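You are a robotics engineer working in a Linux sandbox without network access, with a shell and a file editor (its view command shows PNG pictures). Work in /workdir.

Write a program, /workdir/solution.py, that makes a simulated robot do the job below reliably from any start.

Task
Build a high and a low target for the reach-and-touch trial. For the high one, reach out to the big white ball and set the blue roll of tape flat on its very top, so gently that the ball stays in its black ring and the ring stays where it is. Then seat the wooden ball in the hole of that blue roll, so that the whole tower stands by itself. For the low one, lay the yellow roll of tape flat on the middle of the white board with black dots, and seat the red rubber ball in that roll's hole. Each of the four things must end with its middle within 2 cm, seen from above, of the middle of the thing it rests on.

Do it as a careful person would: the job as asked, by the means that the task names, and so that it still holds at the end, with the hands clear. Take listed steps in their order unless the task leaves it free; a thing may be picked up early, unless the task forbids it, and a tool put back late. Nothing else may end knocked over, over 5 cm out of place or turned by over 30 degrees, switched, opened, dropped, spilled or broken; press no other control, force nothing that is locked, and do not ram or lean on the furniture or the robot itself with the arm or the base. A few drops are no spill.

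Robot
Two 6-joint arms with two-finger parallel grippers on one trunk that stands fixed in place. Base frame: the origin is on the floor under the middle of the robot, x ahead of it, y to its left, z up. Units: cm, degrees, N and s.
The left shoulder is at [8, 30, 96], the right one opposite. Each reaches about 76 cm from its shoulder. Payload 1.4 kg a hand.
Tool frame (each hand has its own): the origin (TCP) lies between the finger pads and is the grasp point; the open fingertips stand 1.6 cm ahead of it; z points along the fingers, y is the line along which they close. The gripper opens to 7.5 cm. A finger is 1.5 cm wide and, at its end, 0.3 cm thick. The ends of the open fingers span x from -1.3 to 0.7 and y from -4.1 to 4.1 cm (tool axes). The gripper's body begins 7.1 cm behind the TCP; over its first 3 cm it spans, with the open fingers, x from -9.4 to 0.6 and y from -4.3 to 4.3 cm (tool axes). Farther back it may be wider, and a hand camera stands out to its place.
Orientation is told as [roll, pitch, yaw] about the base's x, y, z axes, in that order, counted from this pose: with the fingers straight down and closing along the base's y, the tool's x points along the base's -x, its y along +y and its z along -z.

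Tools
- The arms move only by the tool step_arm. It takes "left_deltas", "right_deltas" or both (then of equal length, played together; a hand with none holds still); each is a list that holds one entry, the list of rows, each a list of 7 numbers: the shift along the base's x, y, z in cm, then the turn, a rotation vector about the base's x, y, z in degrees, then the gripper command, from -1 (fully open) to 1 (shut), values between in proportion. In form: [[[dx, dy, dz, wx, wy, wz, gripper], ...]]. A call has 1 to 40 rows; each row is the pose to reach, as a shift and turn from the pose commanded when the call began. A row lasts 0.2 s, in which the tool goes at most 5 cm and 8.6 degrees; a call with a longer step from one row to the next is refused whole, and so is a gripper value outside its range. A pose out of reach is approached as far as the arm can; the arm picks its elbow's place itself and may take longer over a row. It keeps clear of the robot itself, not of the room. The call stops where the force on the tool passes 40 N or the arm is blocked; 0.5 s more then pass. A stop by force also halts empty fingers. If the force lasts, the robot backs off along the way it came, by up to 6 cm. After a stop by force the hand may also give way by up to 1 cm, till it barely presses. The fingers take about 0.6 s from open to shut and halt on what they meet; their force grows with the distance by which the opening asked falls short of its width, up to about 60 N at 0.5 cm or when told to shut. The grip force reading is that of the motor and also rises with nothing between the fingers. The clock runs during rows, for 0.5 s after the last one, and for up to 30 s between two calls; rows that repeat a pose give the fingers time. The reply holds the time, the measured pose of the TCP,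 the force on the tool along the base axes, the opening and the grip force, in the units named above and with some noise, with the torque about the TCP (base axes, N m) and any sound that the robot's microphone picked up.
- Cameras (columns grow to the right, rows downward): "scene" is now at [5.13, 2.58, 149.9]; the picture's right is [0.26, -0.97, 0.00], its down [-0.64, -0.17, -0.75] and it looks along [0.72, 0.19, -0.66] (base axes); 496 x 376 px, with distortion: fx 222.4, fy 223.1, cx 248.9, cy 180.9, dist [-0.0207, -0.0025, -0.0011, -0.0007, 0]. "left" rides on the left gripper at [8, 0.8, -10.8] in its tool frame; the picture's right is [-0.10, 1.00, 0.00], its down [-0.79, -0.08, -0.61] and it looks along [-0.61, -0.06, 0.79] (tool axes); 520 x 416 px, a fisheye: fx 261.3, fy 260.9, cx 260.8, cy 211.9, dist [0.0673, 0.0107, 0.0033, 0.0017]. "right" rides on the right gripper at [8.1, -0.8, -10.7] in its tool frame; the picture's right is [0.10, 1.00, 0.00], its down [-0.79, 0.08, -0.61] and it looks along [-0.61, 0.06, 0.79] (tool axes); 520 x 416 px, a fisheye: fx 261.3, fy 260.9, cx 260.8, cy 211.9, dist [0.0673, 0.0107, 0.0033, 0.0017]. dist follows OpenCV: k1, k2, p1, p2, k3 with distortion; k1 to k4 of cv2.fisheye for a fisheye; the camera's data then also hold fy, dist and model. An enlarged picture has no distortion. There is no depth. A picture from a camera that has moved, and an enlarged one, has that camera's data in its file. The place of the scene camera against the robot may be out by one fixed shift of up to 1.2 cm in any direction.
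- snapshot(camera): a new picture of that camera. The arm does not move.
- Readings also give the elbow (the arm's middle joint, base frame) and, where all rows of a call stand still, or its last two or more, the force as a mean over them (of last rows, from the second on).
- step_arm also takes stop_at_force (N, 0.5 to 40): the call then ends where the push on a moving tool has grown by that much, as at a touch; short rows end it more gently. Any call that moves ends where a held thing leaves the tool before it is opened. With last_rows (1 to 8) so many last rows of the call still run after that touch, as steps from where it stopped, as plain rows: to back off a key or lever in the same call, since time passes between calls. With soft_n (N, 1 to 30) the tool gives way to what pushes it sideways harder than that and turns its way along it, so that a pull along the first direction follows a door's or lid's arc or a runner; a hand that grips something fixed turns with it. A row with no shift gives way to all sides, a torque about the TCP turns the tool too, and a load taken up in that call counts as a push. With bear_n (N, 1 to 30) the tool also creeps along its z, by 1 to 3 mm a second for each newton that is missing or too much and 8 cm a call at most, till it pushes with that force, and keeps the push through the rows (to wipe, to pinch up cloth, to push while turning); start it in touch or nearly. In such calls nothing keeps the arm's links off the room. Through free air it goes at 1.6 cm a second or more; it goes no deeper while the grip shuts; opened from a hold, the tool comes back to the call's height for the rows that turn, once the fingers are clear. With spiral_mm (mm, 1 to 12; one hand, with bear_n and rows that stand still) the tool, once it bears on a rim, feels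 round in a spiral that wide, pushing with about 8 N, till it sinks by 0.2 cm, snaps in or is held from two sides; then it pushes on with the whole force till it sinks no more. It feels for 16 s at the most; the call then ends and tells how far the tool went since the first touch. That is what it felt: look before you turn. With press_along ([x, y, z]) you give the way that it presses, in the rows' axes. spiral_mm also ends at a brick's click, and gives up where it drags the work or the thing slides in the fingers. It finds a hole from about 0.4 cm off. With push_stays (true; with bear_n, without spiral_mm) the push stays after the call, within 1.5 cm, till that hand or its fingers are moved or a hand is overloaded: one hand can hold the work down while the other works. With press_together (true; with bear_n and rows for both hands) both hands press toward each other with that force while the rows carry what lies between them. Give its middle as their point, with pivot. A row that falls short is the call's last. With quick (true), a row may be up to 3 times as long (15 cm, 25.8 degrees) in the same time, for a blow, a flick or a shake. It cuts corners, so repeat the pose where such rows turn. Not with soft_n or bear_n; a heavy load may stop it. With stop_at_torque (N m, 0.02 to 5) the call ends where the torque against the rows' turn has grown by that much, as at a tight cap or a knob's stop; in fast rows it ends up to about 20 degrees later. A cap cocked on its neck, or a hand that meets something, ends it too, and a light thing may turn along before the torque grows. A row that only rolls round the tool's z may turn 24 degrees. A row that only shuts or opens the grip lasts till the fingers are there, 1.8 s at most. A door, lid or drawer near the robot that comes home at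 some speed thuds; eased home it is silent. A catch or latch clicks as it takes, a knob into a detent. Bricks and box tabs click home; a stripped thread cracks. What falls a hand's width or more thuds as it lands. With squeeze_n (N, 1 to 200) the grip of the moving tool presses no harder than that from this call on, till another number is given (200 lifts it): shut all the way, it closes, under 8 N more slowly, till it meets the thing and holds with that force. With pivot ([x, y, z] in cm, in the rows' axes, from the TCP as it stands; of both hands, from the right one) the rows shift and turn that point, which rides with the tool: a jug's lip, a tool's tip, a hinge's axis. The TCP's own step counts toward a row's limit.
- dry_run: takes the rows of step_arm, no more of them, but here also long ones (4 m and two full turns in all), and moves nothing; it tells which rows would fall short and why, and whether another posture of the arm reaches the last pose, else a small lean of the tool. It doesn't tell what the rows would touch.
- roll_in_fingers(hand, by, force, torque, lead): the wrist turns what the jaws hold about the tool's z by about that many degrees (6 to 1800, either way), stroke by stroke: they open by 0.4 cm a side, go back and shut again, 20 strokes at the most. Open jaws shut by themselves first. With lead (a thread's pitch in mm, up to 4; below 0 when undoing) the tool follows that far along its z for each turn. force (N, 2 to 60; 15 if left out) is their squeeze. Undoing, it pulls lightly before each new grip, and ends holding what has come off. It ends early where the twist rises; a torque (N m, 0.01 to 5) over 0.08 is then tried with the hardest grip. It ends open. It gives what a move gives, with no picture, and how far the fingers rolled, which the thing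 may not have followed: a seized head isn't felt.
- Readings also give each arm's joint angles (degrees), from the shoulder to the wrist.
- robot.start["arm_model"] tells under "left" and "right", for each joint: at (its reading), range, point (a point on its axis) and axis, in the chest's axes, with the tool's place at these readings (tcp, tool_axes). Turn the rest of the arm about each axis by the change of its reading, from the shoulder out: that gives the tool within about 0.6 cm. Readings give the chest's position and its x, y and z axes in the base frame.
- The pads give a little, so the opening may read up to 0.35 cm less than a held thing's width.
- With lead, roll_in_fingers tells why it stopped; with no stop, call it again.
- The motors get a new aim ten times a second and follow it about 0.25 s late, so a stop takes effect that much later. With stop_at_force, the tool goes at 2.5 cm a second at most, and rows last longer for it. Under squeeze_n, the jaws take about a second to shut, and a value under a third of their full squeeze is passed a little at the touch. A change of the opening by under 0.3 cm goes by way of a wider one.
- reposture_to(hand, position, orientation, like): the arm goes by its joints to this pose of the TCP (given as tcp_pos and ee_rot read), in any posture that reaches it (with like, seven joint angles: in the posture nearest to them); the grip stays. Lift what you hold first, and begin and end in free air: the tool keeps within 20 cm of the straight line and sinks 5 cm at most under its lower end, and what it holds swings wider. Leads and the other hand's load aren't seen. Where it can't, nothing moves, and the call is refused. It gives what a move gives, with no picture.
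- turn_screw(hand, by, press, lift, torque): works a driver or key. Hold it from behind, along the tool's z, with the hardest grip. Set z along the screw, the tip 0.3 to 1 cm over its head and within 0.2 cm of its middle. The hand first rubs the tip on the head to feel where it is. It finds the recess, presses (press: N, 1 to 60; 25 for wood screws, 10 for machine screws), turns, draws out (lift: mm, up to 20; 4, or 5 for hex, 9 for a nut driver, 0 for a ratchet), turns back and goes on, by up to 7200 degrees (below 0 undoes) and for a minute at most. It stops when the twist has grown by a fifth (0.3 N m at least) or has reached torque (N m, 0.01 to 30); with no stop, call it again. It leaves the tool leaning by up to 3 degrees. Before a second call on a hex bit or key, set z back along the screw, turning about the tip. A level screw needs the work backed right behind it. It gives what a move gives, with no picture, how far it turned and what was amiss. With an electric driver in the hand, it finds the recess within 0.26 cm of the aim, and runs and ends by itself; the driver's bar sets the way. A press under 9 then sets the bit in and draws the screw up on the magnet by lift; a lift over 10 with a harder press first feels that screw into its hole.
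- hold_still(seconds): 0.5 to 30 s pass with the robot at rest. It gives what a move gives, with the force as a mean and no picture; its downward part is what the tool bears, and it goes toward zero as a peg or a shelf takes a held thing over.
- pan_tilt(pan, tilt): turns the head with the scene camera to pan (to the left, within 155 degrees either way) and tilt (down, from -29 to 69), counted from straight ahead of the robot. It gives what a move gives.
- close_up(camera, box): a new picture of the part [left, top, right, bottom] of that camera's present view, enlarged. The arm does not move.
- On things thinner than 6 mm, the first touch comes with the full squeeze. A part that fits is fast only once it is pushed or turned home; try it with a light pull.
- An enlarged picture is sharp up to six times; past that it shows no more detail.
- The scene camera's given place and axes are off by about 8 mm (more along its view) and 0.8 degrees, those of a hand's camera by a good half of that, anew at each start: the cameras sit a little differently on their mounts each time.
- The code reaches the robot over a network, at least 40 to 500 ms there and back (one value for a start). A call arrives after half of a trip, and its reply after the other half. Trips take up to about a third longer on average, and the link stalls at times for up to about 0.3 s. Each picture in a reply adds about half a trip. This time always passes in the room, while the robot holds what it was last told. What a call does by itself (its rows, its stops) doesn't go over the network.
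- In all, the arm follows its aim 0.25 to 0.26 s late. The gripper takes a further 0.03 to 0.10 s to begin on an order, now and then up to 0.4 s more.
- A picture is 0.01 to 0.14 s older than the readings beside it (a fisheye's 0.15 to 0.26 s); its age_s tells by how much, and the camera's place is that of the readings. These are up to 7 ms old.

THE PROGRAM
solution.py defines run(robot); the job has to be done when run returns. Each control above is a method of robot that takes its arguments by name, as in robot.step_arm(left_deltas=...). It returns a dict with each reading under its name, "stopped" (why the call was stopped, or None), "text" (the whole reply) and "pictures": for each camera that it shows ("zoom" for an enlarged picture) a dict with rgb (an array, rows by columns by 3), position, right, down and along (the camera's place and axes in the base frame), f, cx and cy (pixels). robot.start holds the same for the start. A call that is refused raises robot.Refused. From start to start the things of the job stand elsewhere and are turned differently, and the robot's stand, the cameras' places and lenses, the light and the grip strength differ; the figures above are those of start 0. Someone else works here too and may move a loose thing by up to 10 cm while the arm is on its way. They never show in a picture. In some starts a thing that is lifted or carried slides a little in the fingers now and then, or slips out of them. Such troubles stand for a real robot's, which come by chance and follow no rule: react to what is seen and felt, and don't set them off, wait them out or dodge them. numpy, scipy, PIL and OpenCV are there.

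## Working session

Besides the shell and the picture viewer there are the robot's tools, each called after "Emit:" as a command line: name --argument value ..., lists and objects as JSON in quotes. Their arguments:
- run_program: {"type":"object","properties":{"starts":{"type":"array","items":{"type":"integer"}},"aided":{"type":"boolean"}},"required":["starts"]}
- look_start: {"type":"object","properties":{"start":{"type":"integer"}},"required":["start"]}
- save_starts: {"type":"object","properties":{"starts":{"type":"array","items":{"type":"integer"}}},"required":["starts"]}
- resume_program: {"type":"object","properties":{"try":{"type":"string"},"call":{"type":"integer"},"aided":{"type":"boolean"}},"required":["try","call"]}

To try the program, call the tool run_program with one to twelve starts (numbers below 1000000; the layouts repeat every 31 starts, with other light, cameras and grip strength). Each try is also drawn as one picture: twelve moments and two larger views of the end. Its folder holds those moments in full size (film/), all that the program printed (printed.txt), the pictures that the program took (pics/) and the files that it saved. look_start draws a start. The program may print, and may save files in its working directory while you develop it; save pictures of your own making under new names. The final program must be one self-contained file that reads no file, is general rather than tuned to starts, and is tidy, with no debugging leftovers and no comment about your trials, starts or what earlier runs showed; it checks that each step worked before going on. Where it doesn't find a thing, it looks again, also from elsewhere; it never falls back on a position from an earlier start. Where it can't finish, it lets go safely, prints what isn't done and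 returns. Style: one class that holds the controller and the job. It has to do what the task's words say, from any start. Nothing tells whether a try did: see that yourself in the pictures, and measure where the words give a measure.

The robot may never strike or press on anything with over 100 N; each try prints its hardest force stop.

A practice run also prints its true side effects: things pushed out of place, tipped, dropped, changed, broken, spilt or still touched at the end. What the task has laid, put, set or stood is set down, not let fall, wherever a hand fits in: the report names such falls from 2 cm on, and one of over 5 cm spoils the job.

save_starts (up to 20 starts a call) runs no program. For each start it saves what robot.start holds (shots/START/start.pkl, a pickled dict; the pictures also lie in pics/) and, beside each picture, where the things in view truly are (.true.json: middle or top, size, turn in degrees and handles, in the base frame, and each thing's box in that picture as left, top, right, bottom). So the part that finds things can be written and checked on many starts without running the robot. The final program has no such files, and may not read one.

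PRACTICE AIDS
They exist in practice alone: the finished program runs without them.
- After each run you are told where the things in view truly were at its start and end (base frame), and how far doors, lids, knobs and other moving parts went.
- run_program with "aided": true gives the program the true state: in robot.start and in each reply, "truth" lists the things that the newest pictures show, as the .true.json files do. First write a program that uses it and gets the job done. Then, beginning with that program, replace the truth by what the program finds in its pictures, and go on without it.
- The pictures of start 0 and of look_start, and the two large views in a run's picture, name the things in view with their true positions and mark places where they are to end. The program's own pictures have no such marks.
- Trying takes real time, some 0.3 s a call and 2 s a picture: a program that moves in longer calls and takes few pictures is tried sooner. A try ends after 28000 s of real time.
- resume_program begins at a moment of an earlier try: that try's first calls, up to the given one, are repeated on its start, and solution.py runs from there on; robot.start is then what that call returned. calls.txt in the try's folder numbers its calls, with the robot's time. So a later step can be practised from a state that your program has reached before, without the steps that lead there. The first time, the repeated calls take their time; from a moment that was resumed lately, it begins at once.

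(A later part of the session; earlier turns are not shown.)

```bash
cd /workdir; python3 dev/ev.py runs/013* | cut -c1-1500; grep -A14 "FORCED EDGE" runs/013*/log.txt -h | grep "yellow roll" | sed -E 's/ +/ /g' | cut -c1-150
```

```text
013_start118 [24 40s] FORCED MOVE white ball [-8.96 -0.94 0. ] | bl [37 70s] HOMED False [11.18 0.81 -10.55] rel@46[0. 0. -0.5] | bl rel@84[0. 0. -0.4] [95 151s] FORCED MOVE wooden ball [-7.16 1. 0. ] | wo [97 159s] HOMED False [8.27 0.74 -6.31] | wo BLUE ROLL@115[0.4 -0.2 -0.1] rel@115[0.6 -0.4 0. ] YELLOW ROLL@134[-2.4 0.9 6. ] YELLOW ROLL@136[-2.9 9.1 1.3] YELLOW ROLL@137[-1.8 2.3 -5.1] YELLOW ROLL@138[-0.2 0.2 -1.2] YELLOW ROLL@139[-1.1 -0.1 -1. ] YELLOW ROLL@140[-0.4 -0.1 0. ] [140 261s] FORCED EDGE [0.43 52.05 50.72 86.86 5.61 -10.48] [162 281s] FORCED MOVE yellow roll [-7.81 -4.91 0. ] | ye [164 287s] HOMED False [8.79 4.92 -6.38] | ye [193 337s] FORCED MOVE yellow roll [-2.37 1.74 0. ] | re [204 363s] HOMED False [4.22 -3.03 -6.62]
013_start119 [22 40s] FORCED MOVE blue roll [-6.87 1.18 0. ] | bl [24 44s] HOMED False [11.2 -0.83 -5.67] | bl [56 95s] FORCED MOVE wooden ball [-5.7 0.01 0. ] | wo [58 103s] HOMED False [6.61 1.05 -6.75] | wo YELLOW ROLL@92[-0.1 -0.3 0.1] YELLOW ROLL@93[-2.4 1. 6. ] YELLOW ROLL@95[-0.3 0.2 0.3] YELLOW ROLL@97[2.3 -0.8 -3.5] YELLOW ROLL@99[0.3 0. -2. ] YELLOW ROLL@101[0.3 0. -0.8] YELLOW ROLL@103[0. 0. -0.2] [112 200s] FORCED MOVE yellow roll [6.53 3.16 0. ] | ye [114 207s] HOMED False [-4.11 -3.63 -6.08] | ye [141 254s] FORCED MOVE yellow roll [-2.54 1.53 0. ] | re [152 279s] HOMED False [3.73 -1.94 -5.78]
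013_start121 [24 38s] FORCED MOVE blue roll [4.12 2.74 0. ] | bl spot [26 44s] HOMED False [-2.34 -2.93 -5.86] | bl [57 93s] FORCED MOVE wooden ball [-4.72 0.81 0. ] | wo [59 101s] HOMED False [5.99 0.6 -6.56] | wo BLUE ROLL@75[0.2 -0.1 0. ] YELLOW ROLL@96[-2.4 0.9 5.9] YELLOW ROLL@98[0.1 0.7 0.4] YELLOW ROLL@100[1.4 -1.1 -3.9] YELLOW ROLL@102[1. -0.4 -1. ] YELLOW ROLL@104[-0.4 0.1 -0.4] YELLOW ROLL@106[0.2 0. -0.7] YELLOW ROLL@108[0. 0. -0.4] [119 194s] FORCED MOVE yellow roll [7.73 -3.97 0. ] | ye [121 202s] HOMED False [-5.53 6.03 -6. ] | ye [149 247s] FORCED MOVE red ball [-7.27 1.21 0. ] | re [151 253s] HOMED False [8.59 -1.34 -6.24] | re
[141 263s] TRUE yellow roll [39.5 32.9 85.9] moved [ 0. 0. -0.1]
[153 274s] yellow roll [39.93 33.82 86.96] ax [ 0. -0.] hit 0.96 ('err', array([0.08, 0.02, 0.05])) 
[162 281s] yellow roll [39.91 33.84 86.96] ax [-0. -0.] hit 0.99 ('err', array([0.06, 0.03, 0.05])) 
```

```bash
cd /workdir; ls; ls runs | tail -20; wc -l dev/prog.py; sed -n 1,420p dev/prog.py
```

```text
dev
pics
runs
shots
solution.py
start0
010_start1
010_start10
010_start11
010_start12
010_start13
010_start2
011_start107
011_start108
011_start109
011_start110
011_start111
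011_start112
011_start113
011_start114
012_start115
012_start116
012_start117
013_start118
013_start119
013_start121
1100 dev/prog.py
"""Builds the high and the low target of the reach-and-touch trial."""
from itertools import combinations, product
from types import SimpleNamespace

import cv2
import numpy as np
from scipy.ndimage import map_coordinates
from scipy.spatial.transform import Rotation

UP = np.array([0.0, 0.0, 1.0])

# Sizes of the things, cm.
RADIUS = {"white ball": 5.0, "wooden ball": 2.5, "red ball": 3.0, "blue roll": 3.1, "yellow roll": 3.1}
ROLL_HALF, ROLL_CORE, ROLL_HOLE = 0.95, 2.03, 1.72
BOARD_HALF, DOT_PITCH = np.array([7.5, 5.5, 0.0]), 1.65
DOTS = np.array([[(i - 3.5) * DOT_PITCH, (j - 2) * DOT_PITCH - 0.5, 0.0] for i in range(8) for j in range(5)])

# Hue range, least saturation, and the mix of red, green and blue that peaks on the thing.
COLOUR = {
    "red ball": ((345, 375), 0.38, (1.0, -0.5, -0.5)),
    "wooden ball": ((18, 42), 0.27, (1.0, 0.0, -1.0)),
    "yellow roll": ((42, 66), 0.40, (0.5, 0.5, -1.0)),
    "blue roll": ((205, 238), 0.30, (-0.8, -0.2, 1.0)),
    "white ball": (None, None, (0.34, 0.33, 0.33)),
}

# Outline of one open finger as the hand camera sees it, tool frame, with samples a segment.
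FINGER = np.array([[-3.6, 3.75, -2.65], [-1.8, 3.75, 0.12], [-0.54, 3.75, 1.5], [0.48, 3.75, 1.51],
                   [0.66, 3.93, 1.34], [0.73, 4.39, -1.43], [0.7, 5.92, -5.06]])
FINGER_SAMPLES = (8, 6, 3, 2, 8, 10)
FINGER_ROOT = np.array([[-9.4, 3.75, -7.1], [0.65, 3.75, -7.1], [0.65, 6.7, -7.1]])


def unit(v):
    return v / (np.linalg.norm(v, axis=-1, keepdims=True) + 1e-12)


def flat(v):
    """Length of a vector seen from above."""
    return float(np.hypot(v[0], v[1]))


def turn(rotvec):
    return Rotation.from_rotvec(rotvec, degrees=True).as_matrix()


def turn_of(matrix):
    return Rotation.from_matrix(matrix).as_rotvec(degrees=True)


def angle(a, b):
    return float(np.degrees(np.arccos(np.clip(unit(a) @ unit(b), -1, 1))))


def across(axis):
    """Two unit vectors square to the axis and to each other."""
    a = unit(np.cross(axis, np.eye(3)[np.argmin(np.abs(axis))]))
    return np.array([a, np.cross(unit(axis), a)])


def prepare(picture):
    """The picture with its axes as a matrix and its colour cast taken out."""
    rgb = picture["rgb"].astype(np.float32) + 1
    grey = rgb.mean(2)
    plain = (grey > 30) & (grey < 235) & (np.ptp(rgb, axis=2) < 0.3 * grey)
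    if plain.sum() > 500:
        rgb /= np.median(rgb[plain] / grey[plain, None], axis=0)
    rgb = cv2.GaussianBlur(rgb, (0, 0), 0.9)
    axes = np.array([picture["right"], picture["down"], picture["along"]], float).T
    return dict(picture, img=rgb, hsv=cv2.cvtColor(rgb / 255, cv2.COLOR_RGB2HSV), axes=axes,
                position=np.array(picture["position"], float), hidden=np.zeros(grey.shape, np.float32))


def project(pic, points):
    v = (points - pic["position"]) @ pic["axes"]
    k = pic.get("dist")
    if pic.get("model") == "fisheye":
        r = np.hypot(v[..., 0], v[..., 1]) + 1e-9
        a = np.arctan2(r, v[..., 2])
        s = a * np.polyval([*k[::-1], 1], a * a) / r
        x, y = v[..., 0] * s, v[..., 1] * s
    else:
        z = np.maximum(v[..., 2], 1e-3)
        x, y = v[..., 0] / z, v[..., 1] / z
        if k is not None:
            r = x * x + y * y
            s = 1 + r * (k[0] + r * (k[1] + r * k[4]))
            x, y = (x * s + 2 * k[2] * x * y + k[3] * (r + 2 * x * x),
                    y * s + 2 * k[3] * x * y + k[2] * (r + 2 * y * y))
    return np.stack([pic["cx"] + pic["f"] * x, pic["cy"] + pic.get("fy", pic["f"]) * y], -1)


def rays(pic, pixels):
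    xy = (np.reshape(pixels, (-1, 2)) - [pic["cx"], pic["cy"]]) / [pic["f"], pic.get("fy", pic["f"])]
    k = pic.get("dist")
    if pic.get("model") == "fisheye":
        r = a = np.linalg.norm(xy, axis=1) + 1e-9
        for _ in range(12):
            a = r / np.polyval([*k[::-1], 1], a * a)
        v = np.c_[xy * (np.sin(a) / r)[:, None], np.cos(a)]
    else:
        if k is not None:
            xy = cv2.undistortPoints(xy[:, None], np.eye(3), np.asarray(k, float))[:, 0]
        v = np.c_[xy, np.ones(len(xy))]
    return unit(v @ pic["axes"].T)


def on_level(pic, pixels, z):
    """Where the pixels' rays meet the level z."""
    d = rays(pic, pixels)
    return pic["position"] + d * ((z - pic["position"][2]) / np.minimum(d[:, 2:], -0.02))


def sample(image, pixels, outside=0.0):
    return map_coordinates(image, [pixels[..., 1], pixels[..., 0]], order=1, cval=outside)


def in_sight(pic, pixels, margin=3):
    h, w = pic["hidden"].shape
    inside = ((pixels >= margin) & (pixels <= [w - 1 - margin, h - 1 - margin])).all(-1)
    return inside & (sample(pic["hidden"], pixels, 1.0) < 0.5)


def fit_outline(pic, image, outline, x, spread, reaches, step=2.0, shaded=0.0):
    """Moves an outline onto the edges where the image falls off outward.

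    outline(x0) gives a function from the parameters to points in space, and the way outward at
    each. spread is how far each parameter may be from 0. Returns the parameters and the shares
    of the outline that are in sight and that lie on an edge.
    """
    x = np.array(x, float)
    seen = hit = np.zeros(1)
    for reach in reaches:
        points, tangent, outward = outline(x)
        base = points(x)
        at = project(pic, base)
        along = unit(project(pic, base + 0.01 * tangent) - at)
        normal = along[:, ::-1] * [1, -1]
        normal *= np.sign(((project(pic, base + 0.01 * outward) - at) * normal).sum(1))[:, None]
        t = np.arange(-reach - 1, reach + 1.01, 0.5)
        line = at[:, None] + t[:, None] * normal[:, None]
        values = sample(image, line)
        fall = (values[:, :-2] - values[:, 2:]) * in_sight(pic, line[:, 1:-1])
        i, k = np.arange(len(at)), (fall * (1 - 0.4 * (t[1:-1] / reach) ** 2))[:, 1:-1].argmax(1) + 1
        a, b, c = fall[i, k - 1], fall[i, k], fall[i, k + 1]
        offset = t[k + 1] + 0.5 * np.clip((a - c) / np.minimum(2 * (a - 2 * b + c), -1e-6), -1, 1)
        edge, seen = at + (offset[:, None] + shaded) * normal, in_sight(pic, at)
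        trust = seen * (b > step) * np.clip(b / (3 * step), 0, 1)
        if np.count_nonzero(trust) < 8:
            return x, 0.0, 0.0
        scale = max(0.5, reach / 4)
        for _ in range(3):
            miss = [((project(pic, points(x + d)) - edge) * normal).sum(1)
                    for d in np.vstack([np.zeros(len(x)), 0.01 * np.eye(len(x))])]
            slope = (np.array(miss[1:]) - miss[0]) / 0.01
            weight = trust / (1 + (miss[0] / (2 * scale)) ** 2) ** 2 / scale ** 2
            stiff = 1 / np.square(spread)
            x -= np.linalg.solve((slope * weight) @ slope.T + np.diag(stiff), (slope * weight) @ miss[0] + stiff * x)
        hit = (trust > 0) & (np.abs(miss[0]) < 1.0)
    return x, float(seen.mean()), float(hit.mean())


def masks(pic, name):
    hue, saturation, value = np.moveaxis(pic["hsv"], 2, 0)
    hues, least, _ = COLOUR[name]
    if hues is None:
        return [(saturation < 0.22) & (value > level) for level in (0.3, 0.42, 0.54, 0.68, 0.84)]
    return [((hue - hues[0]) % 360 < hues[1] - hues[0]) & (saturation > least) & (saturation * value > 0.07)]


def blobs(mask, least_area):
    mask = cv2.morphologyEx(mask.astype(np.uint8), cv2.MORPH_CLOSE, np.ones((3, 3), np.uint8))
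    found = cv2.findContours(mask, cv2.RETR_EXTERNAL, cv2.CHAIN_APPROX_NONE)[0]
    found = sorted((c for c in found if cv2.contourArea(c) > least_area), key=cv2.contourArea, reverse=True)
    return [c[:, 0].astype(float) for c in found[:12]]


def cone_through(pic, contour):
    """Way to the middle, and half angle, of the circle that most of the contour lies on."""
    d = rays(pic, contour)[in_sight(pic, contour, 2)]
    if len(d) < 12:
        return None
    rng = np.random.default_rng(0)
    first, gap = rng.integers(len(d), size=300), rng.integers(max(3, len(d) // 30), max(5, len(d) // 3), size=300)
    a, b, c = (d[(first + i * gap) % len(d)] for i in range(3))
    way = unit(np.cross(b - a, c - a))
    way *= np.sign((way * a).sum(1))[:, None]
    half = np.arccos(np.clip((way * a).sum(1), -1, 1))
    near = np.abs(np.arccos(np.clip(way @ d.T, -1, 1)) - half[:, None]) * pic["f"] < 1.0
    best = np.argmax(near.sum(1) * (half < 0.7) / np.sqrt(half + 10 / pic["f"]))
    return (way[best], half[best]) if 3 < half[best] * pic["f"] and half[best] < 0.7 else None


def ring(axis, count):
    a = np.arange(count) * 2 * np.pi / count
    return np.c_[np.cos(a), np.sin(a)] @ across(axis)


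def fit_ball(pic, name, guess):
    radius, eye = RADIUS[name], pic["position"]

    def outline(x0):
        outward = ring(guess + x0 - eye, 90)

        def points(x):
            way = guess + x - eye
            sine = min(radius / np.linalg.norm(way), 0.95)
            out = unit(outward - np.outer(outward @ unit(way), unit(way)))
            return guess + x + radius * (np.sqrt(1 - sine ** 2) * out - sine * unit(way))
        return points, np.cross(unit(guess + x0 - eye), outward), outward

    size = pic["f"] * radius / np.linalg.norm(guess - eye)
    x, seen, hit = fit_outline(pic, pic["img"] @ np.float32(COLOUR[name][2]), outline, np.zeros(3),
                               np.full(3, 20.0), (max(2, size // 10), 2.5, 2), shaded=0.2)
    return dict(centre=guess + x, axis=UP, seen=seen, hit=hit, body=guess + x + 0.6 * radius * ring(guess - eye, 16))


def fit_roll(pic, name, guess, axis, lean=10.0):
    radius, eye, plane = RADIUS[name], pic["position"], across(axis)
    spokes = ring(axis, 64)

    def outline(x0):
        swing = turn(x0[3:] @ plane)
        view = (eye - guess - x0[:3]) @ swing
        wall = spokes @ view > radius
        parts = []
        for side in (1, -1):
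            face = side * view @ axis > ROLL_HALF
            e = spokes[wall != face]
            parts.append((radius * e + side * ROLL_HALF * axis, np.cross(axis, e), e + side * axis))
            if side * view @ axis - ROLL_HALF > 0.25 * np.linalg.norm(view):
                e = spokes[::2]
                parts.append((ROLL_CORE * e + side * ROLL_HALF * axis, np.cross(axis, e), -e))
        level = view - axis * (view @ axis)
        if np.linalg.norm(level) > max(radius * 1.1, 0.3 * np.linalg.norm(view)):
            for side in (1, -1):
                e = turn(side * axis * np.degrees(np.arccos(radius / np.linalg.norm(level)))) @ unit(level)
                parts.append((radius * e + np.outer(np.linspace(-0.7, 0.7, 6), axis),
                              np.tile(axis, (6, 1)), np.tile(e, (6, 1))))
        local, tangent, outward = (np.vstack(p) for p in zip(*parts))
        return (lambda x: guess + x[:3] + local @ turn(x[3:] @ plane).T), tangent @ swing.T, outward @ swing.T

    size = pic["f"] * radius / np.linalg.norm(guess - eye)
    x, seen, hit = fit_outline(pic, pic["img"] @ np.float32(COLOUR[name][2]), outline, np.zeros(5),
                               np.array([5, 5, 5, lean, lean]), (max(2, size // 4), max(2, size // 7), 4, 2.5, 2))
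    centre, swing = guess + x[:3], turn(x[3:] @ plane)
    return dict(centre=centre, axis=swing @ axis, seen=seen, hit=hit, body=centre + 2.8 * spokes[::4] @ swing.T)


def sound(pic, name, fit):
    """Whether a fit lies on edges for most of its outline and has the thing's colour within."""
    if fit["hit"] < max(0.2, 0.55 * fit["seen"]):
        return False
    body = project(pic, fit["body"])
    body = body[in_sight(pic, body)]
    return len(body) < 3 or sample(masks(pic, name)[0].astype(np.float32), body).mean() > 0.5


def find(pic, name, likely, known=None, axes=(UP,)):
    """The best fit of the named ball or roll whose middle passes likely(), or None. A roll is tried with each axis."""
    fits = []
    if known:
        guess = known["centre"]
        fit = fit_ball(pic, name, guess) if "ball" in name else fit_roll(pic, name, guess, known["axis"])
        fits.append(dict(fit, favour=0.15))
    for mask in masks(pic, name):
        for contour in blobs(mask, 0.8 * (pic["f"] * RADIUS[name] / 130) ** 2):
            if "ball" in name:
                cone = cone_through(pic, contour)
                if cone:
                    centre = pic["position"] + cone[0] * RADIUS[name] / np.sin(cone[1])
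                    if likely(centre, 2.5):
                        fits.append(fit_ball(pic, name, centre))
            else:
                d = rays(pic, cv2.convexHull(contour.astype(np.float32)))
                i, j = np.unravel_index(np.argmin(d @ d.T), (len(d), len(d)))
                way = rays(pic, cv2.minAreaRect(contour.astype(np.float32))[0])[0]
                centre = pic["position"] + way * 2.05 * RADIUS[name] / np.linalg.norm(d[i] - d[j])
                if likely(centre, 2.5):
                    usual, *others = (fit_roll(pic, name, centre, axis) for axis in axes)
                    fits += [usual] + [fit for fit in others if fit["hit"] > 0.7]
    fits = [f for f in fits if sound(pic, name, f) and likely(f["centre"], 1.0)]
    return max(fits, key=lambda f: 1.5 * f["hit"] - 0.5 * f["seen"] + f.get("favour", 0), default=None)


def dark_dots(pic):
    """The white patch with the most dark spots in it, as a mask, and the middles of those spots."""
    grey = pic["img"].mean(2)
    light = cv2.dilate(grey, np.ones((25, 25), np.uint8))
    mask = ((grey > 0.72 * light) & (grey > 110) & (pic["hsv"][..., 1] < 0.25)).astype(np.uint8)
    contours, tree = cv2.findContours(mask, cv2.RETR_CCOMP, cv2.CHAIN_APPROX_NONE)
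    groups = {}
    for contour, link in zip(contours, tree[0] if contours else []):
        m = cv2.moments(contour)
        if link[3] >= 0 and m["m00"] > 12:
            oval = 4 * np.pi * np.sqrt(max(m["mu20"] * m["mu02"] - m["mu11"] ** 2, 0)) / m["m00"]
            if m["m00"] > 0.96 * oval:
                groups.setdefault(link[3], []).append([m["m10"] / m["m00"], m["m01"] / m["m00"], m["m00"]])
    if not groups:
        return mask, []
    patch = max(groups, key=lambda index: len(groups[index]))
    dots = np.array(groups[patch])
    size = dots[:, 2] / np.median(dots[:, 2])
    return cv2.fillPoly(np.zeros_like(grey), [contours[patch]], 1.0), dots[(size > 0.45) & (size < 3), :2]


def fit_lattice(pic, dots, slope):
    """Fits a square lattice, from a plane turned by slope: one dot's place, the axes and the dots' cells, or None."""
    spots = rays(pic, dots) @ slope
    spots /= np.maximum(-spots[:, 2:], 0.02)
    steps = spots[:, None] - spots[None]
    length = np.linalg.norm(steps, axis=2) + 1e3 * np.eye(len(dots))
    near = steps[length < 1.2 * np.median(np.sort(length, 1)[:, :2])]
    pitch = np.median(np.linalg.norm(near, axis=1))
    axes = turn(UP * np.degrees(np.angle(np.sum((near[:, 0] + 1j * near[:, 1]) ** 4))) / 4)
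    cells = (steps @ axes)[..., :2] / pitch
    anchor = np.minimum(np.linalg.norm(cells - np.round(cells), axis=2), 0.3).sum(1).argmin()
    origin, axes = pic["position"] + slope @ spots[anchor] * DOT_PITCH / pitch, slope @ axes
    lattice = DOT_PITCH * np.mgrid[-7:8, -7:8, 0:1].reshape(3, -1).T
    d = rays(pic, dots) @ pic["axes"]
    for slack in (0.5, 0.4, 0.25, 0.12):
        model = (origin + lattice @ axes.T - pic["position"]) @ pic["axes"]
        miss = np.linalg.norm(np.cross(d[:, None], model[None]), axis=2)
        good = miss.min(1) < slack
        pairs = lattice[miss.argmin(1)[good]]
        if good.sum() < 12 or np.ptp(pairs[:, :2], axis=0).min() < 1.5 * DOT_PITCH:
            return None
        spin, shift = cv2.solvePnPRefineLM(pairs, 300 * d[good, :2] / d[good, 2:], np.diag([300.0, 300, 1]), None,
                                           cv2.Rodrigues(pic["axes"].T @ axes)[0],
                                           ((origin - pic["position"]) @ pic["axes"])[:, None].copy())
        origin, axes = pic["position"] + pic["axes"] @ shift[:, 0], pic["axes"] @ cv2.Rodrigues(spin)[0]
    return (origin, axes, pairs) if good.mean() >= 0.8 and angle(axes[:, 2], UP) < 15 else None


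def find_board(pic):
    """The board's middle, normal and long way: where it holds all dots and best fills the white patch. Or None."""
    patch, dots = dark_dots(pic)
    if len(dots) < 12:
        return None
    lattice = next(filter(None, (fit_lattice(pic, dots, turn(4 * way)) for way in (0 * UP, *ring(UP, 6)))), None)
    if lattice is None:
        return None
    origin, axes, found = lattice
    rim = ring(UP, 60)
    rim /= np.abs(rim).max(1, keepdims=True)
    places = []
    for quarter, dot in product(turn(np.outer(np.arange(4), 90 * UP)), DOTS):
        local = found @ quarter + dot
        if (local > DOTS.min(0) - 0.1).all() and (local < DOTS.max(0) + 0.1).all():
            frame = axes @ quarter
            inner, outer = (sample(patch, project(pic, origin + (rim * (BOARD_HALF + grow) - dot) @ frame.T)).mean()
                            for grow in (-0.5, 0.7))
            places.append((inner - outer, dict(centre=origin - frame @ dot, axis=frame[:, 2], length=frame[:, 0])))
    score, board = max(places, key=lambda place: place[0], default=(0, None))
    rivals = [other for other, fit in places if flat(fit["centre"] - board["centre"]) > 0.1]
    return board if score > max([0.15, *rivals]) + 0.05 else None


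def dotted_places(pic):
    """Pixels around which the picture is richest in small dark spots on white, the best first."""
    grey = pic["img"].min(2)
    size = 2 * int(pic["f"] / 100) + 1
    spots = np.minimum(*(cv2.morphologyEx(grey, cv2.MORPH_BLACKHAT, np.ones(shape, np.uint8))
                         for shape in ((1, size), (size, 1))))
    score = cv2.GaussianBlur(np.maximum(spots - 25, 0), (0, 0), 2 * size)
    for _ in range(3):
        peak = cv2.minMaxLoc(score)[3]
        cv2.circle(score, peak, 5 * size, 0, -1)
        yield peak


def extent(name, fit, eye):
    """Points that span a thing, seen from the eye and from above."""
    centre, axis = fit["centre"], fit["axis"]
    if name == "board":
        corners = BOARD_HALF[:2] * [[1, 1], [1, -1], [-1, -1], [-1, 1]]
        return centre + corners @ [fit["length"], np.cross(axis, fit["length"])]
    if "ball" in name:
        return centre + RADIUS[name] * np.vstack([ring(centre - eye, 24), ring(UP, 24)])
    rim = centre + RADIUS[name] * ring(axis, 24)
    return np.vstack([rim + ROLL_HALF * axis, rim - ROLL_HALF * axis])


def framed(pic, points):
    """Whether all the points lie within the picture."""
    pixels = project(pic, points)
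    return bool(((pixels > 0) & (pixels < pic["hidden"].shape[::-1])).all())


def hide(pic, points):
    """Marks the part of the picture that the points span as covered."""
    hull = cv2.convexHull(np.round(project(pic, points)).astype(np.int32))
    cv2.fillConvexPoly(pic["hidden"], hull, 1.0)
    cv2.polylines(pic["hidden"], [hull], True, 1.0, 5)


def finger_edges(opening=7.5):
    """Points, tangents and outward ways of both fingers' outlines in the tool frame."""
    points = np.vstack([a + np.outer((np.arange(n) + 0.5) / n, b - a)
                        for a, b, n in zip(FINGER, FINGER[1:], FINGER_SAMPLES)]) - [0, (7.5 - opening) / 2, 0]
    tangent = np.repeat(unit(np.diff(FINGER, axis=0)), FINGER_SAMPLES, axis=0)
    outward = np.cross(tangent, [-0.5, 0.25, 0.8])
    return [np.vstack([v, v * [1, -1, 1]]) for v in (points, tangent, outward)]


def fit_mount(pic):
    """Place and axes of a hand camera in the tool frame, from the outline of the open fingers."""
    points, tangent, outward = finger_edges()
    eye, axes, dark = pic["position"], pic["axes"], -pic["img"].mean(2)
    normal = unit(project(pic, points + 0.01 * outward) - project(pic, points))
    side = np.arange(-1.2, 1.21, 0.1)
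    shifts = np.stack(np.meshgrid(side, side, np.arange(-2.1, 2.11, 0.3)), -1).reshape(-1, 3)
    u, v = np.moveaxis(np.round(project(pic, points - (shifts @ axes.T)[:, None])).astype(int), 2, 0)
    down, right = np.gradient(-dark)
    score = np.clip(right[v, u] * normal[:, 0] + down[v, u] * normal[:, 1], -1, 4).mean(1)

    def moved(x):
        return eye + (points - eye - axes @ x[:3]) @ axes @ turn(x[3:]) @ axes.T

    x, _, hit = fit_outline(pic, dark, lambda x0: (moved, tangent, outward), [*shifts[score.argmax()], 0, 0, 0],
```

```bash
cd /workdir; sed -n 420,800p dev/prog.py
```

```text
    x, _, hit = fit_outline(pic, dark, lambda x0: (moved, tangent, outward), [*shifts[score.argmax()], 0, 0, 0],
                            np.array([0.4, 0.4, 0.8, 0.3, 0.3, 0.3]), (3, 2, 2), step=1.5)
    return eye + axes @ x[:3], axes @ turn(x[3:]), hit


# The plan of the table: cells of CELL cm, the first of them at CORNER.
CELL, CORNER, CELLS = 0.25, np.array([15.0, -60.0]), (360, 460)
APPARATUS_HEIGHT, SHADOW = 6.5, 1.25


def cell_of(points):
    """Column and row of the plan under the points."""
    return np.clip((points[..., :2] - CORNER) / CELL, 0, np.subtract(CELLS, 1))[..., ::-1]


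def disc(radius):
    return cv2.getStructuringElement(cv2.MORPH_ELLIPSE, (2 * int(radius / CELL) + 1,) * 2)


def near_edges(ground, grey, inner):
    """Outward normals and offsets of the long straight edges that lie between the robot and all inner points."""
    fall = -np.dstack(np.gradient(cv2.GaussianBlur(np.log(grey + 10), (0, 0), 1.2))) / CELL
    steep = np.linalg.norm(fall, axis=2)
    ahead = CELL * unit(fall)
    crest = (steep >= sample(steep, cell_of(ground + ahead))) & (steep >= sample(steep, cell_of(ground - ahead)))
    crest &= (steep > 0.04) & (cv2.erode(grey, disc(2)) > 0) & (ground[..., 0] < inner[:, 0].max())
    points, ways = ground[crest], unit(fall[crest])
    while True:
        runs = []
        for heading in np.radians(np.arange(110, 250.1, 0.5)):
            normal = np.array([np.cos(heading), np.sin(heading)])
            along = np.sort(points[np.abs(ways @ normal) > 0.96] @ normal)
            offsets = (inner @ normal).max() + np.arange(0.5, 40, 0.1)
            count = np.searchsorted(along, offsets + CELL) - np.searchsorted(along, offsets - CELL)
            runs.append((CELL * count.max(), normal, offsets[count.argmax()]))
        length, normal, offset = max(runs, key=lambda run: run[0])
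        if length < 22:
            return
        yield normal, offset
        within = points @ normal < offset - 1
        points, ways = points[within], ways[within]


def table_plan(pic, level, things):
    """Maps of the distance inward from the table's near edges, and from the apparatus that stands on it."""
    ground = np.dstack([np.moveaxis(np.indices(CELLS), 0, 2) * CELL + CORNER, np.full(CELLS, level)])
    grey = sample(pic["img"].mean(2), project(pic, ground))
    inward = np.full(CELLS, 50.0)
    for normal, offset in near_edges(ground[..., :2], grey, np.array([fit["centre"][:2] for fit in things.values()])):
        inward = np.minimum(inward, offset - ground[..., :2] @ normal)
    covered = np.zeros(CELLS, np.uint8)
    for name, fit in things.items():
        points = extent(name, fit, pic["position"])
        spots = np.vstack([points, on_level(pic, project(pic, points), level)])
        cv2.fillConvexPoly(covered, cv2.convexHull(cell_of(spots).astype(np.int32)), 1)
    shade = cv2.GaussianBlur(np.log(cv2.morphologyEx(grey, cv2.MORPH_OPEN, disc(0.75)) + 10), (0, 0), 1.2)
    even = (np.hypot(*np.gradient(shade)) < 0.08 * CELL) & (grey > 0) & (inward > 0)
    even = cv2.morphologyEx(even.astype(np.uint8), cv2.MORPH_OPEN, disc(0.75))
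    count, labels = cv2.connectedComponents(even & (1 - covered), connectivity=4)
    around = (cv2.dilate(covered, disc(3)) > covered) & (labels > 0)
    free = covered | (inward < 0)
    for label in np.flatnonzero(np.bincount(labels[around], minlength=count) * CELL ** 2 > 12):
        if abs(np.median(shade[around & (labels == label)]) - np.median(shade[around])) < 0.15:
            free[labels == label] = 1
    fixed = cv2.morphologyEx(1 - cv2.dilate(free, disc(0.5)), cv2.MORPH_OPEN, np.ones_like(disc(4)))
    return inward, CELL * cv2.distanceTransform(1 - cv2.erode(fixed, disc(SHADOW)), cv2.DIST_L2, 5)


# The arm: its links in cm, the wrist's middle in the tool frame, and for each joint (swing, shoulder,
# elbow's bend, wrist's pitch, yaw and roll) the range used and the lag that friction causes, in degrees.
CRANK, UPPER, FORE, NECK, KINK = 2.0, 26.4, 25.22, 7.4, 13.76
WRIST = np.array([-4.3, 0.0, -16.67])
DOWN = np.diag([-1.0, 1.0, -1.0])
LOW, HIGH = np.array([-100, -80, 18, -86, -80, -114]), np.array([100, 112, 155, 86, 80, 114])
DRAG = np.array([0.15, 0.7, 0.4, 0.3, 0.2, 0.2])

# Spheres (middle in the tool frame, radius) that fill the open fingers, and the rest of the hand.
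FINGER_SPHERES = np.array([[x, side * y, z, r] for side in (1, -1) for x, y, z, r in (
    (0, 3.8, 1.1, 0.4), (0.3, 3.9, -0.3, 0.45), (-1.4, 3.9, -0.2, 0.45), (0.2, 4.1, -1.8, 0.55),
    (-2.8, 4.2, -2.4, 0.6), (0, 4.6, -3.5, 0.8), (-4.5, 4.6, -4, 0.9), (-0.2, 5.2, -5.2, 1), (-0.6, 5.5, -7.5, 1.3))])
BODY_SPHERES = np.array([[x, side * y, z, r] for side in (1, -1) for x, y, z, r in (
    (-3.5, 5.2, -5.5, 1), (-6.5, 5.2, -5.6, 1), (-4.3, 5.5, -7.5, 1.3), (-8.2, 5.5, -7.5, 1.3), (-1.3, 2.2, -9, 2),
    (-7.4, 2.2, -9, 2), (-4.3, 1, -13, 3.2), (-4.3, 1, -18, 3.5), (2.5, 0.5, -12, 1.4), (5.5, 0.5, -12, 1.4),
    (8.5, 0.8, -11.4, 2))])
FINGERTIP, BALL_IN_HAND = np.array([0.6, 0.0, 1.5]), np.array([-0.1, 0.0, 0.3])

# The job in its order: what rests on what, and how far apart their middles then are.
RESTS_ON = {"blue roll": "white ball", "wooden ball": "blue roll", "yellow roll": "board", "red ball": "yellow roll"}
RISE = {"blue roll": 5.65, "wooden ball": 2.76, "yellow roll": 0.95, "red ball": 3.41}
ABOVE_TABLE = {"wooden ball": 2.5, "red ball": 3.0, "blue roll": 0.95, "yellow roll": 0.95, "white ball": 5.2,
               "board": 0.6}
BENCH = np.array([55.0, 0.0, 0.0])
ON_EDGE = ring(UP, 12)[:6]
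HEAD_VIEWS = ((-3, 52), (18, 48), (-24, 48), (0, 64))
SQUEEZE = 22

# Variances of a hand's turn (degrees) and place (cm) against the map before its camera has seen anything.
FIRST_DOUBT = np.diag([25.0] * 3 + [4.0] * 3)

# Stages of a descent: the height above its end, and the slack there sideways and in height.
PICK_STAGES = ((2.8, (0.35, 0.8)), (0, (0.3, 0.25)))
PLACE_STAGES = ((2.8, (0.5, 0.8)), (1.1, (0.25, 0.5)), (0.14, (0.3, 0.2)))


def hand_axes(yaw, tilt):
    """The tool's axes with the fingers raised by tilt from straight down, toward the heading yaw."""
    return turn(np.multiply(UP, yaw)) @ turn([0, -tilt, 0]) @ DOWN


TILTS = np.arange(0, 86, 5)
GRIPS = np.array([[hand_axes(yaw, tilt) for tilt in TILTS] for yaw in np.arange(-112.5, 113, 7.5)])


def joints_for(tcp, axes):
    """Joint angles for poses of the tool, counted from the arm's foot."""
    wrist = np.reshape(tcp + axes @ WRIST, (-1, 3))
    swing = np.degrees(np.arctan2(wrist[:, 1], wrist[:, 0]))
    pitch, yaw, roll = Rotation.from_matrix(
        turn(np.outer(-swing, UP)) @ axes.reshape(-1, 3, 3) @ DOWN).as_euler("YXZ").T
    out, up = np.hypot(wrist[:, 0], wrist[:, 1]) - CRANK + NECK * np.sin(pitch), wrist[:, 2] + NECK * np.cos(pitch)
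    bend = np.arccos(np.clip((out ** 2 + up ** 2 - UPPER ** 2 - FORE ** 2) / (2 * UPPER * FORE), -1, 1))
    shoulder = np.arctan2(out, up) - np.arctan2(FORE * np.sin(bend), UPPER + FORE * np.cos(bend))
    rest = np.degrees([shoulder, bend, pitch + np.radians(180 - KINK) - shoulder - bend, yaw, roll])
    return np.c_[swing, rest.T].reshape(*np.shape(tcp)[:-1], 6)


def poses_at(joints):
    """Places and axes of the tool for rows of joint angles."""
    swing, shoulder, bend, pitch, yaw, roll = np.radians(joints).T
    fore = shoulder + bend
    pitch = pitch + fore - np.radians(180 - KINK)
    out = CRANK + UPPER * np.sin(shoulder) + FORE * np.sin(fore) - NECK * np.sin(pitch)
    up = UPPER * np.cos(shoulder) + FORE * np.cos(fore) - NECK * np.cos(pitch)
    axes = turn(np.outer(np.degrees(swing), UP)) @ Rotation.from_euler("YXZ", np.c_[pitch, yaw, roll]).as_matrix() @ DOWN
    return np.c_[out * np.cos(swing), out * np.sin(swing), up] - axes @ WRIST, axes


def grip_point(name, centre, axes):
    """Where the TCP is when it grips the thing: a ball at its middle, a roll with the tips just above its foot."""
    if "ball" in name:
        return centre - axes @ BALL_IN_HAND
    return centre - 0.5 * np.cross(axes[..., 1], UP) + UP * (0.4 - ROLL_HALF - axes @ FINGERTIP)


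def misfit(off, slack):
    """An offset as a share of the slack, sideways or in height, whichever is more."""
    return max(flat(off) / slack[0], abs(off[2]) / slack[1])


def way_in(point, axes):
    """The TCP's stations toward a point: where it looks from, where it hovers, and the point."""
    back = np.clip(-9 * axes[..., 2, :1] - 3.3, 1.2, 5)
    return point + 6 * UP - back * np.cross(axes[..., 1], UP), point + 2.8 * UP, point


def lean_of(axis):
    """Degrees by which a roll with this axis is off lying flat."""
    return np.degrees(np.arccos(np.minimum(np.abs(axis[..., 2]), 1)))


class TargetBuilder:
    """Stacks the rolls and balls. All places are kept in the frame of the head camera's map of the table."""

    def __init__(self, robot):
        self.robot, self.reading = robot, robot.start
        self.things = {}
        self.levelling, self.level = np.eye(3), None
        self.inward = self.from_apparatus = None
        self.arms = [self.new_arm(side) for side in ("left", "right")]

    def new_arm(self, side):
        """An arm's state. skew and shift take its readings into the map; load is what it holds, in the tool frame."""
        points = self.robot.start["arm_model"][side]["point"]
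        arm = SimpleNamespace(side=side, foot=np.add(self.reading["chest position"], [*points[0][:2], points[1][2]]),
                              skew=np.eye(3), shift=np.zeros(3), doubt=FIRST_DOUBT, play=np.zeros(6),
                              grip=-1.0, held=None, load=None, mount_hit=0.6)
        arm.aim = self.joints(arm)
        tcp, axes = self.pose(arm)
        pic = prepare(self.robot.start["pictures"][side])
        arm.mount = arm.given_mount = dict(position=(pic["position"] - tcp) @ axes, axes=axes.T @ pic["axes"])
        return arm

    # Moving

    def pose(self, arm):
        axes = Rotation.from_euler("xyz", self.reading[arm.side + "_ee_rot"], degrees=True).as_matrix() @ DOWN
        return self.reading[arm.side + "_tcp_pos"] + arm.shift, axes @ arm.skew

    def joints(self, arm, *pose):
        tcp, axes = pose or self.pose(arm)
        return joints_for(tcp - arm.shift - arm.foot, axes @ arm.skew.T)

    def opening(self, arm):
        return self.reading[arm.side + "_grip_width"]

    def send(self, arm, rows, **options):
        """Plays rows, and raises if the arm was stopped or has lost its load."""
        try:
            self.reading = self.robot.step_arm(**{arm.side + "_deltas": [rows.tolist()]}, **options)
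        except self.robot.Refused as refusal:
            raise RuntimeError(f"a move was refused: {refusal}") from refusal
        stopped = self.reading["stopped"]
        if stopped or "out of reach" in self.reading["text"]:
            arm.aim, arm.play = self.joints(arm), np.zeros(6)
        if arm.held and self.opening(arm) < 2 * RADIUS[arm.held] - 1.5:
            name, arm.held = arm.held, None
            raise RuntimeError(f"the {name} slipped out of the fingers")
        if stopped:
            raise RuntimeError(f"the {arm.side} arm was stopped: {stopped}")

    def drive(self, arm, path):
        """Follows rows of joint angles, aiming each joint ahead by what its friction holds it back."""
        last = self.joints(arm)
        sag = np.clip(arm.aim - last - arm.play * DRAG, -1.2, 1.2)
        stride = min(1, 0.08 + np.abs(path[-1] - last).max() / 45)
        arm.doubt = arm.doubt + stride ** 2 * np.eye(6)
        aims = []
        for joints in [*path, path[-1], path[-1]]:
            arm.play, last = np.clip(arm.play + (joints - last) / 0.1, -1, 1), joints
            aims.append(joints + sag + arm.play * DRAG)
        for i in range(0, len(aims), 40):
            tcp, axes = poses_at([arm.aim, *aims[i:i + 40]])
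            self.send(arm, np.c_[tcp[1:] - tcp[0], turn_of(axes[1:] @ axes[0].T), np.full(len(tcp) - 1, arm.grip)])
            if "out of reach" not in self.reading["text"]:
                arm.aim = aims[i:i + 40][-1]

    def line(self, arm, poses, pace):
        """Rows of joint angles from here through the poses, easing in and out, at most pace cm a row."""
        rows = []
        for (p0, r0), (p1, r1) in zip([self.pose(arm), *poses], poses):
            twist = turn_of(r1 @ r0.T)
            count = int(1.6 * max(np.linalg.norm(p1 - p0), np.linalg.norm(twist) / 2) / pace) + 1
            share = (1 - np.cos(np.linspace(0, np.pi, count + 1)[1:, None])) / 2
            rows.append(self.joints(arm, p0 + share * (p1 - p0), turn(share * twist) @ r0))
        return np.clip(np.vstack(rows), LOW, HIGH)

    def reach(self, arm, tcp, axes):
        """Goes slowly and straight to a near pose."""
        self.drive(arm, self.line(arm, [(tcp, axes)], 0.6))

    def travel(self, arm, tcp, axes):
        """Goes to a far pose by the lowest way that leaves room around the hand."""
        start, start_axes = self.pose(arm)
        ways = [[(tcp, axes)]]
        for height in np.arange(min(start[2], tcp[2]) + 2, self.level + 26, 2):
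            first, second = (np.array([*p[:2], max(p[2], height)]) for p in (start, tcp))
            ways.append([(first, start_axes), (second, axes), (tcp, axes)])
        paths = [self.line(arm, way, 1.4 if arm.held else 2.8) for way in ways]

        def cost(path):
            places, turns = poses_at(path)
            room = self.room(places + arm.foot + arm.shift, turns @ arm.skew, {arm.held}, RADIUS.get(arm.held, 0))
            return len(path) + 5 * np.sum(np.maximum(3 - room, 0) ** 2)

        self.drive(arm, min(paths, key=cost))

    def rise(self, arm, height):
        tcp, axes = self.pose(arm)
        self.drive(arm, self.line(arm, [(tcp + height * UP, axes)], 1.2))

    def resting_pose(self, arm):
        """Beside the work, out of the head camera's way, with the hand's camera toward the table."""
        outward = np.sign(arm.foot[1])
        return arm.foot + arm.shift + [29, 14 * outward, 7], hand_axes(-35 * outward, 45) @ arm.skew

    def set_grip(self, arm, values, **options):
        arm.grip = values[-1]
        self.send(arm, np.c_[np.zeros((len(values), 6)), values], **options)

    def release(self, arm):
        arm.held = None
        self.set_grip(arm, [*np.linspace(max(-1, 0.9 - self.opening(arm) / 3.75), -1, 3), -1.0])

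    # Seeing

    def spot(self, pic, name, known, within=np.inf, doubt=0.02):
        """Finds a thing on the table, near where it is known to be, and marks it as covering what is behind."""
        def likely(centre, slack):
            error = slack ** 2 * (1 + doubt * np.linalg.norm(centre - pic["position"]))
            return (-error < centre[2] - self.level < 20 + error and flat(centre - BENCH) < 45 + error
                    and (known is None or np.linalg.norm(centre - known["centre"]) < within + error))

        if name == "board":
            return find_board(pic)
        fit = find(pic, name, likely, known, [UP, *ON_EDGE])
        if fit:
            hide(pic, extent(name, fit, pic["position"]))
        return fit

    def head_picture(self, whole=None, middle=None, share=None):
        """The head camera's picture, or that share of the whole one around a pixel, enlarged."""
        if whole is None:
            pic = prepare(self.robot.snapshot(camera="scene")["pictures"]["scene"])
        else:
            size = np.array(whole["hidden"].shape[::-1])
            corner = np.clip(middle - share * size / 2, 0, (1 - share) * size)
            box = [int(round(v)) for v in (*corner, *(corner + share * size))]
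            pic = prepare(self.robot.close_up(camera="scene", box=box)["pictures"]["zoom"])
        return dict(pic, axes=self.levelling @ pic["axes"])

    def head_views(self):
        """For one turn of the head after another: the whole picture, and its middle enlarged."""
        for pan, tilt in HEAD_VIEWS:
            self.reading = self.robot.pan_tilt(pan=pan, tilt=tilt)
            whole = self.head_picture()
            yield whole, self.head_picture(whole, np.array([whole["cx"], whole["cy"]]), 0.62)

    def find_level(self):
        """Takes the table's height and the way up from the board."""
        for whole, wide in self.head_views():
            for lead in self.leads(wide, "board", None):
                pic = self.head_picture(whole, project(whole, lead), 1 / 6)
                board = find_board(pic)
                if board and not framed(pic, extent("board", board, pic["position"])):
                    board = find_board(self.head_picture(whole, project(whole, board["centre"]), 1 / 6))
                if board:
                    self.levelling = turn(np.degrees(np.cross(board["axis"], UP)))
                    centre = whole["position"] + self.levelling @ (board["centre"] - whole["position"])
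                    self.level = centre[2] - ABOVE_TABLE["board"]
                    return
        raise RuntimeError("the board is nowhere to be seen")

    def leads(self, wide, name, known):
        """Points at which a closer look may show the thing."""
        if known:
            yield known["centre"]
        if name == "board":
            yield from wide["position"] + rays(wide, list(dotted_places(wide)))
        else:
            fit = self.spot(wide, name, None)
            if fit:
                yield fit["centre"]

    def settle(self, pic):
        """Slides each thing along the line of sight onto what it stands on, if it is about at that height."""
        for name in (name for name in reversed(ABOVE_TABLE) if name in self.things):
            fit = self.things[name]
            pixel = project(pic, fit["centre"])
            if RESTS_ON.get(name) in self.things:
                seated = on_level(pic, pixel, self.seat(name)[2])[0]
                if flat(seated - self.seat(name)) < 2 and abs(seated - fit["centre"])[2] < 2.2:
                    fit["centre"] = seated
                    continue
            lying = on_level(pic, pixel, self.level + ABOVE_TABLE[name])[0]
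            if -2 < (fit["centre"] - lying)[2] < (0.4 if name in RESTS_ON else 2):
                fit["centre"] = lying

    def survey(self):
        """Maps all things anew with the head camera; the hands' cameras look for what it misses."""
        former, self.things = self.things, {}
        for whole, wide in self.head_views():
            for wanted in ABOVE_TABLE:
                leads = self.leads(wide, wanted, former.get(wanted))
                while wanted not in self.things and (lead := next(leads, None)) is not None:
                    pic = self.head_picture(whole, project(whole, lead), 1 / 6)
                    for name in ABOVE_TABLE:
                        fit = self.spot(pic, name, self.things.get(name, former.get(name)))
                        if fit and name not in self.things and framed(pic, extent(name, fit, pic["position"])):
                            self.things[name] = fit
            self.settle(whole)
            if len(self.things) == len(ABOVE_TABLE):
                return
        for arm in self.arms:
            self.look(arm)

    def survey_at_rest(self):
        """Surveys again for as long as something is not where it was last seen or left."""
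        for _ in range(8):
            former = self.things
            self.survey()
            if all(name in former and np.linalg.norm(fit["centre"] - former[name]["centre"]) < 1
                   for name, fit in self.things.items()):
                return
            self.reading = self.robot.hold_still(seconds=2)

    def look(self, arm, focus=None):
        """Measures the load and the things around with the hand's camera. Tells whether it saw the focus."""
        pic = prepare(self.robot.snapshot(camera=arm.side)["pictures"][arm.side])
        if arm.mount_hit < 0.85 and self.opening(arm) > 7.4:
            position, axes, hit = fit_mount(dict(pic, **arm.given_mount))
            if hit > arm.mount_hit:
```

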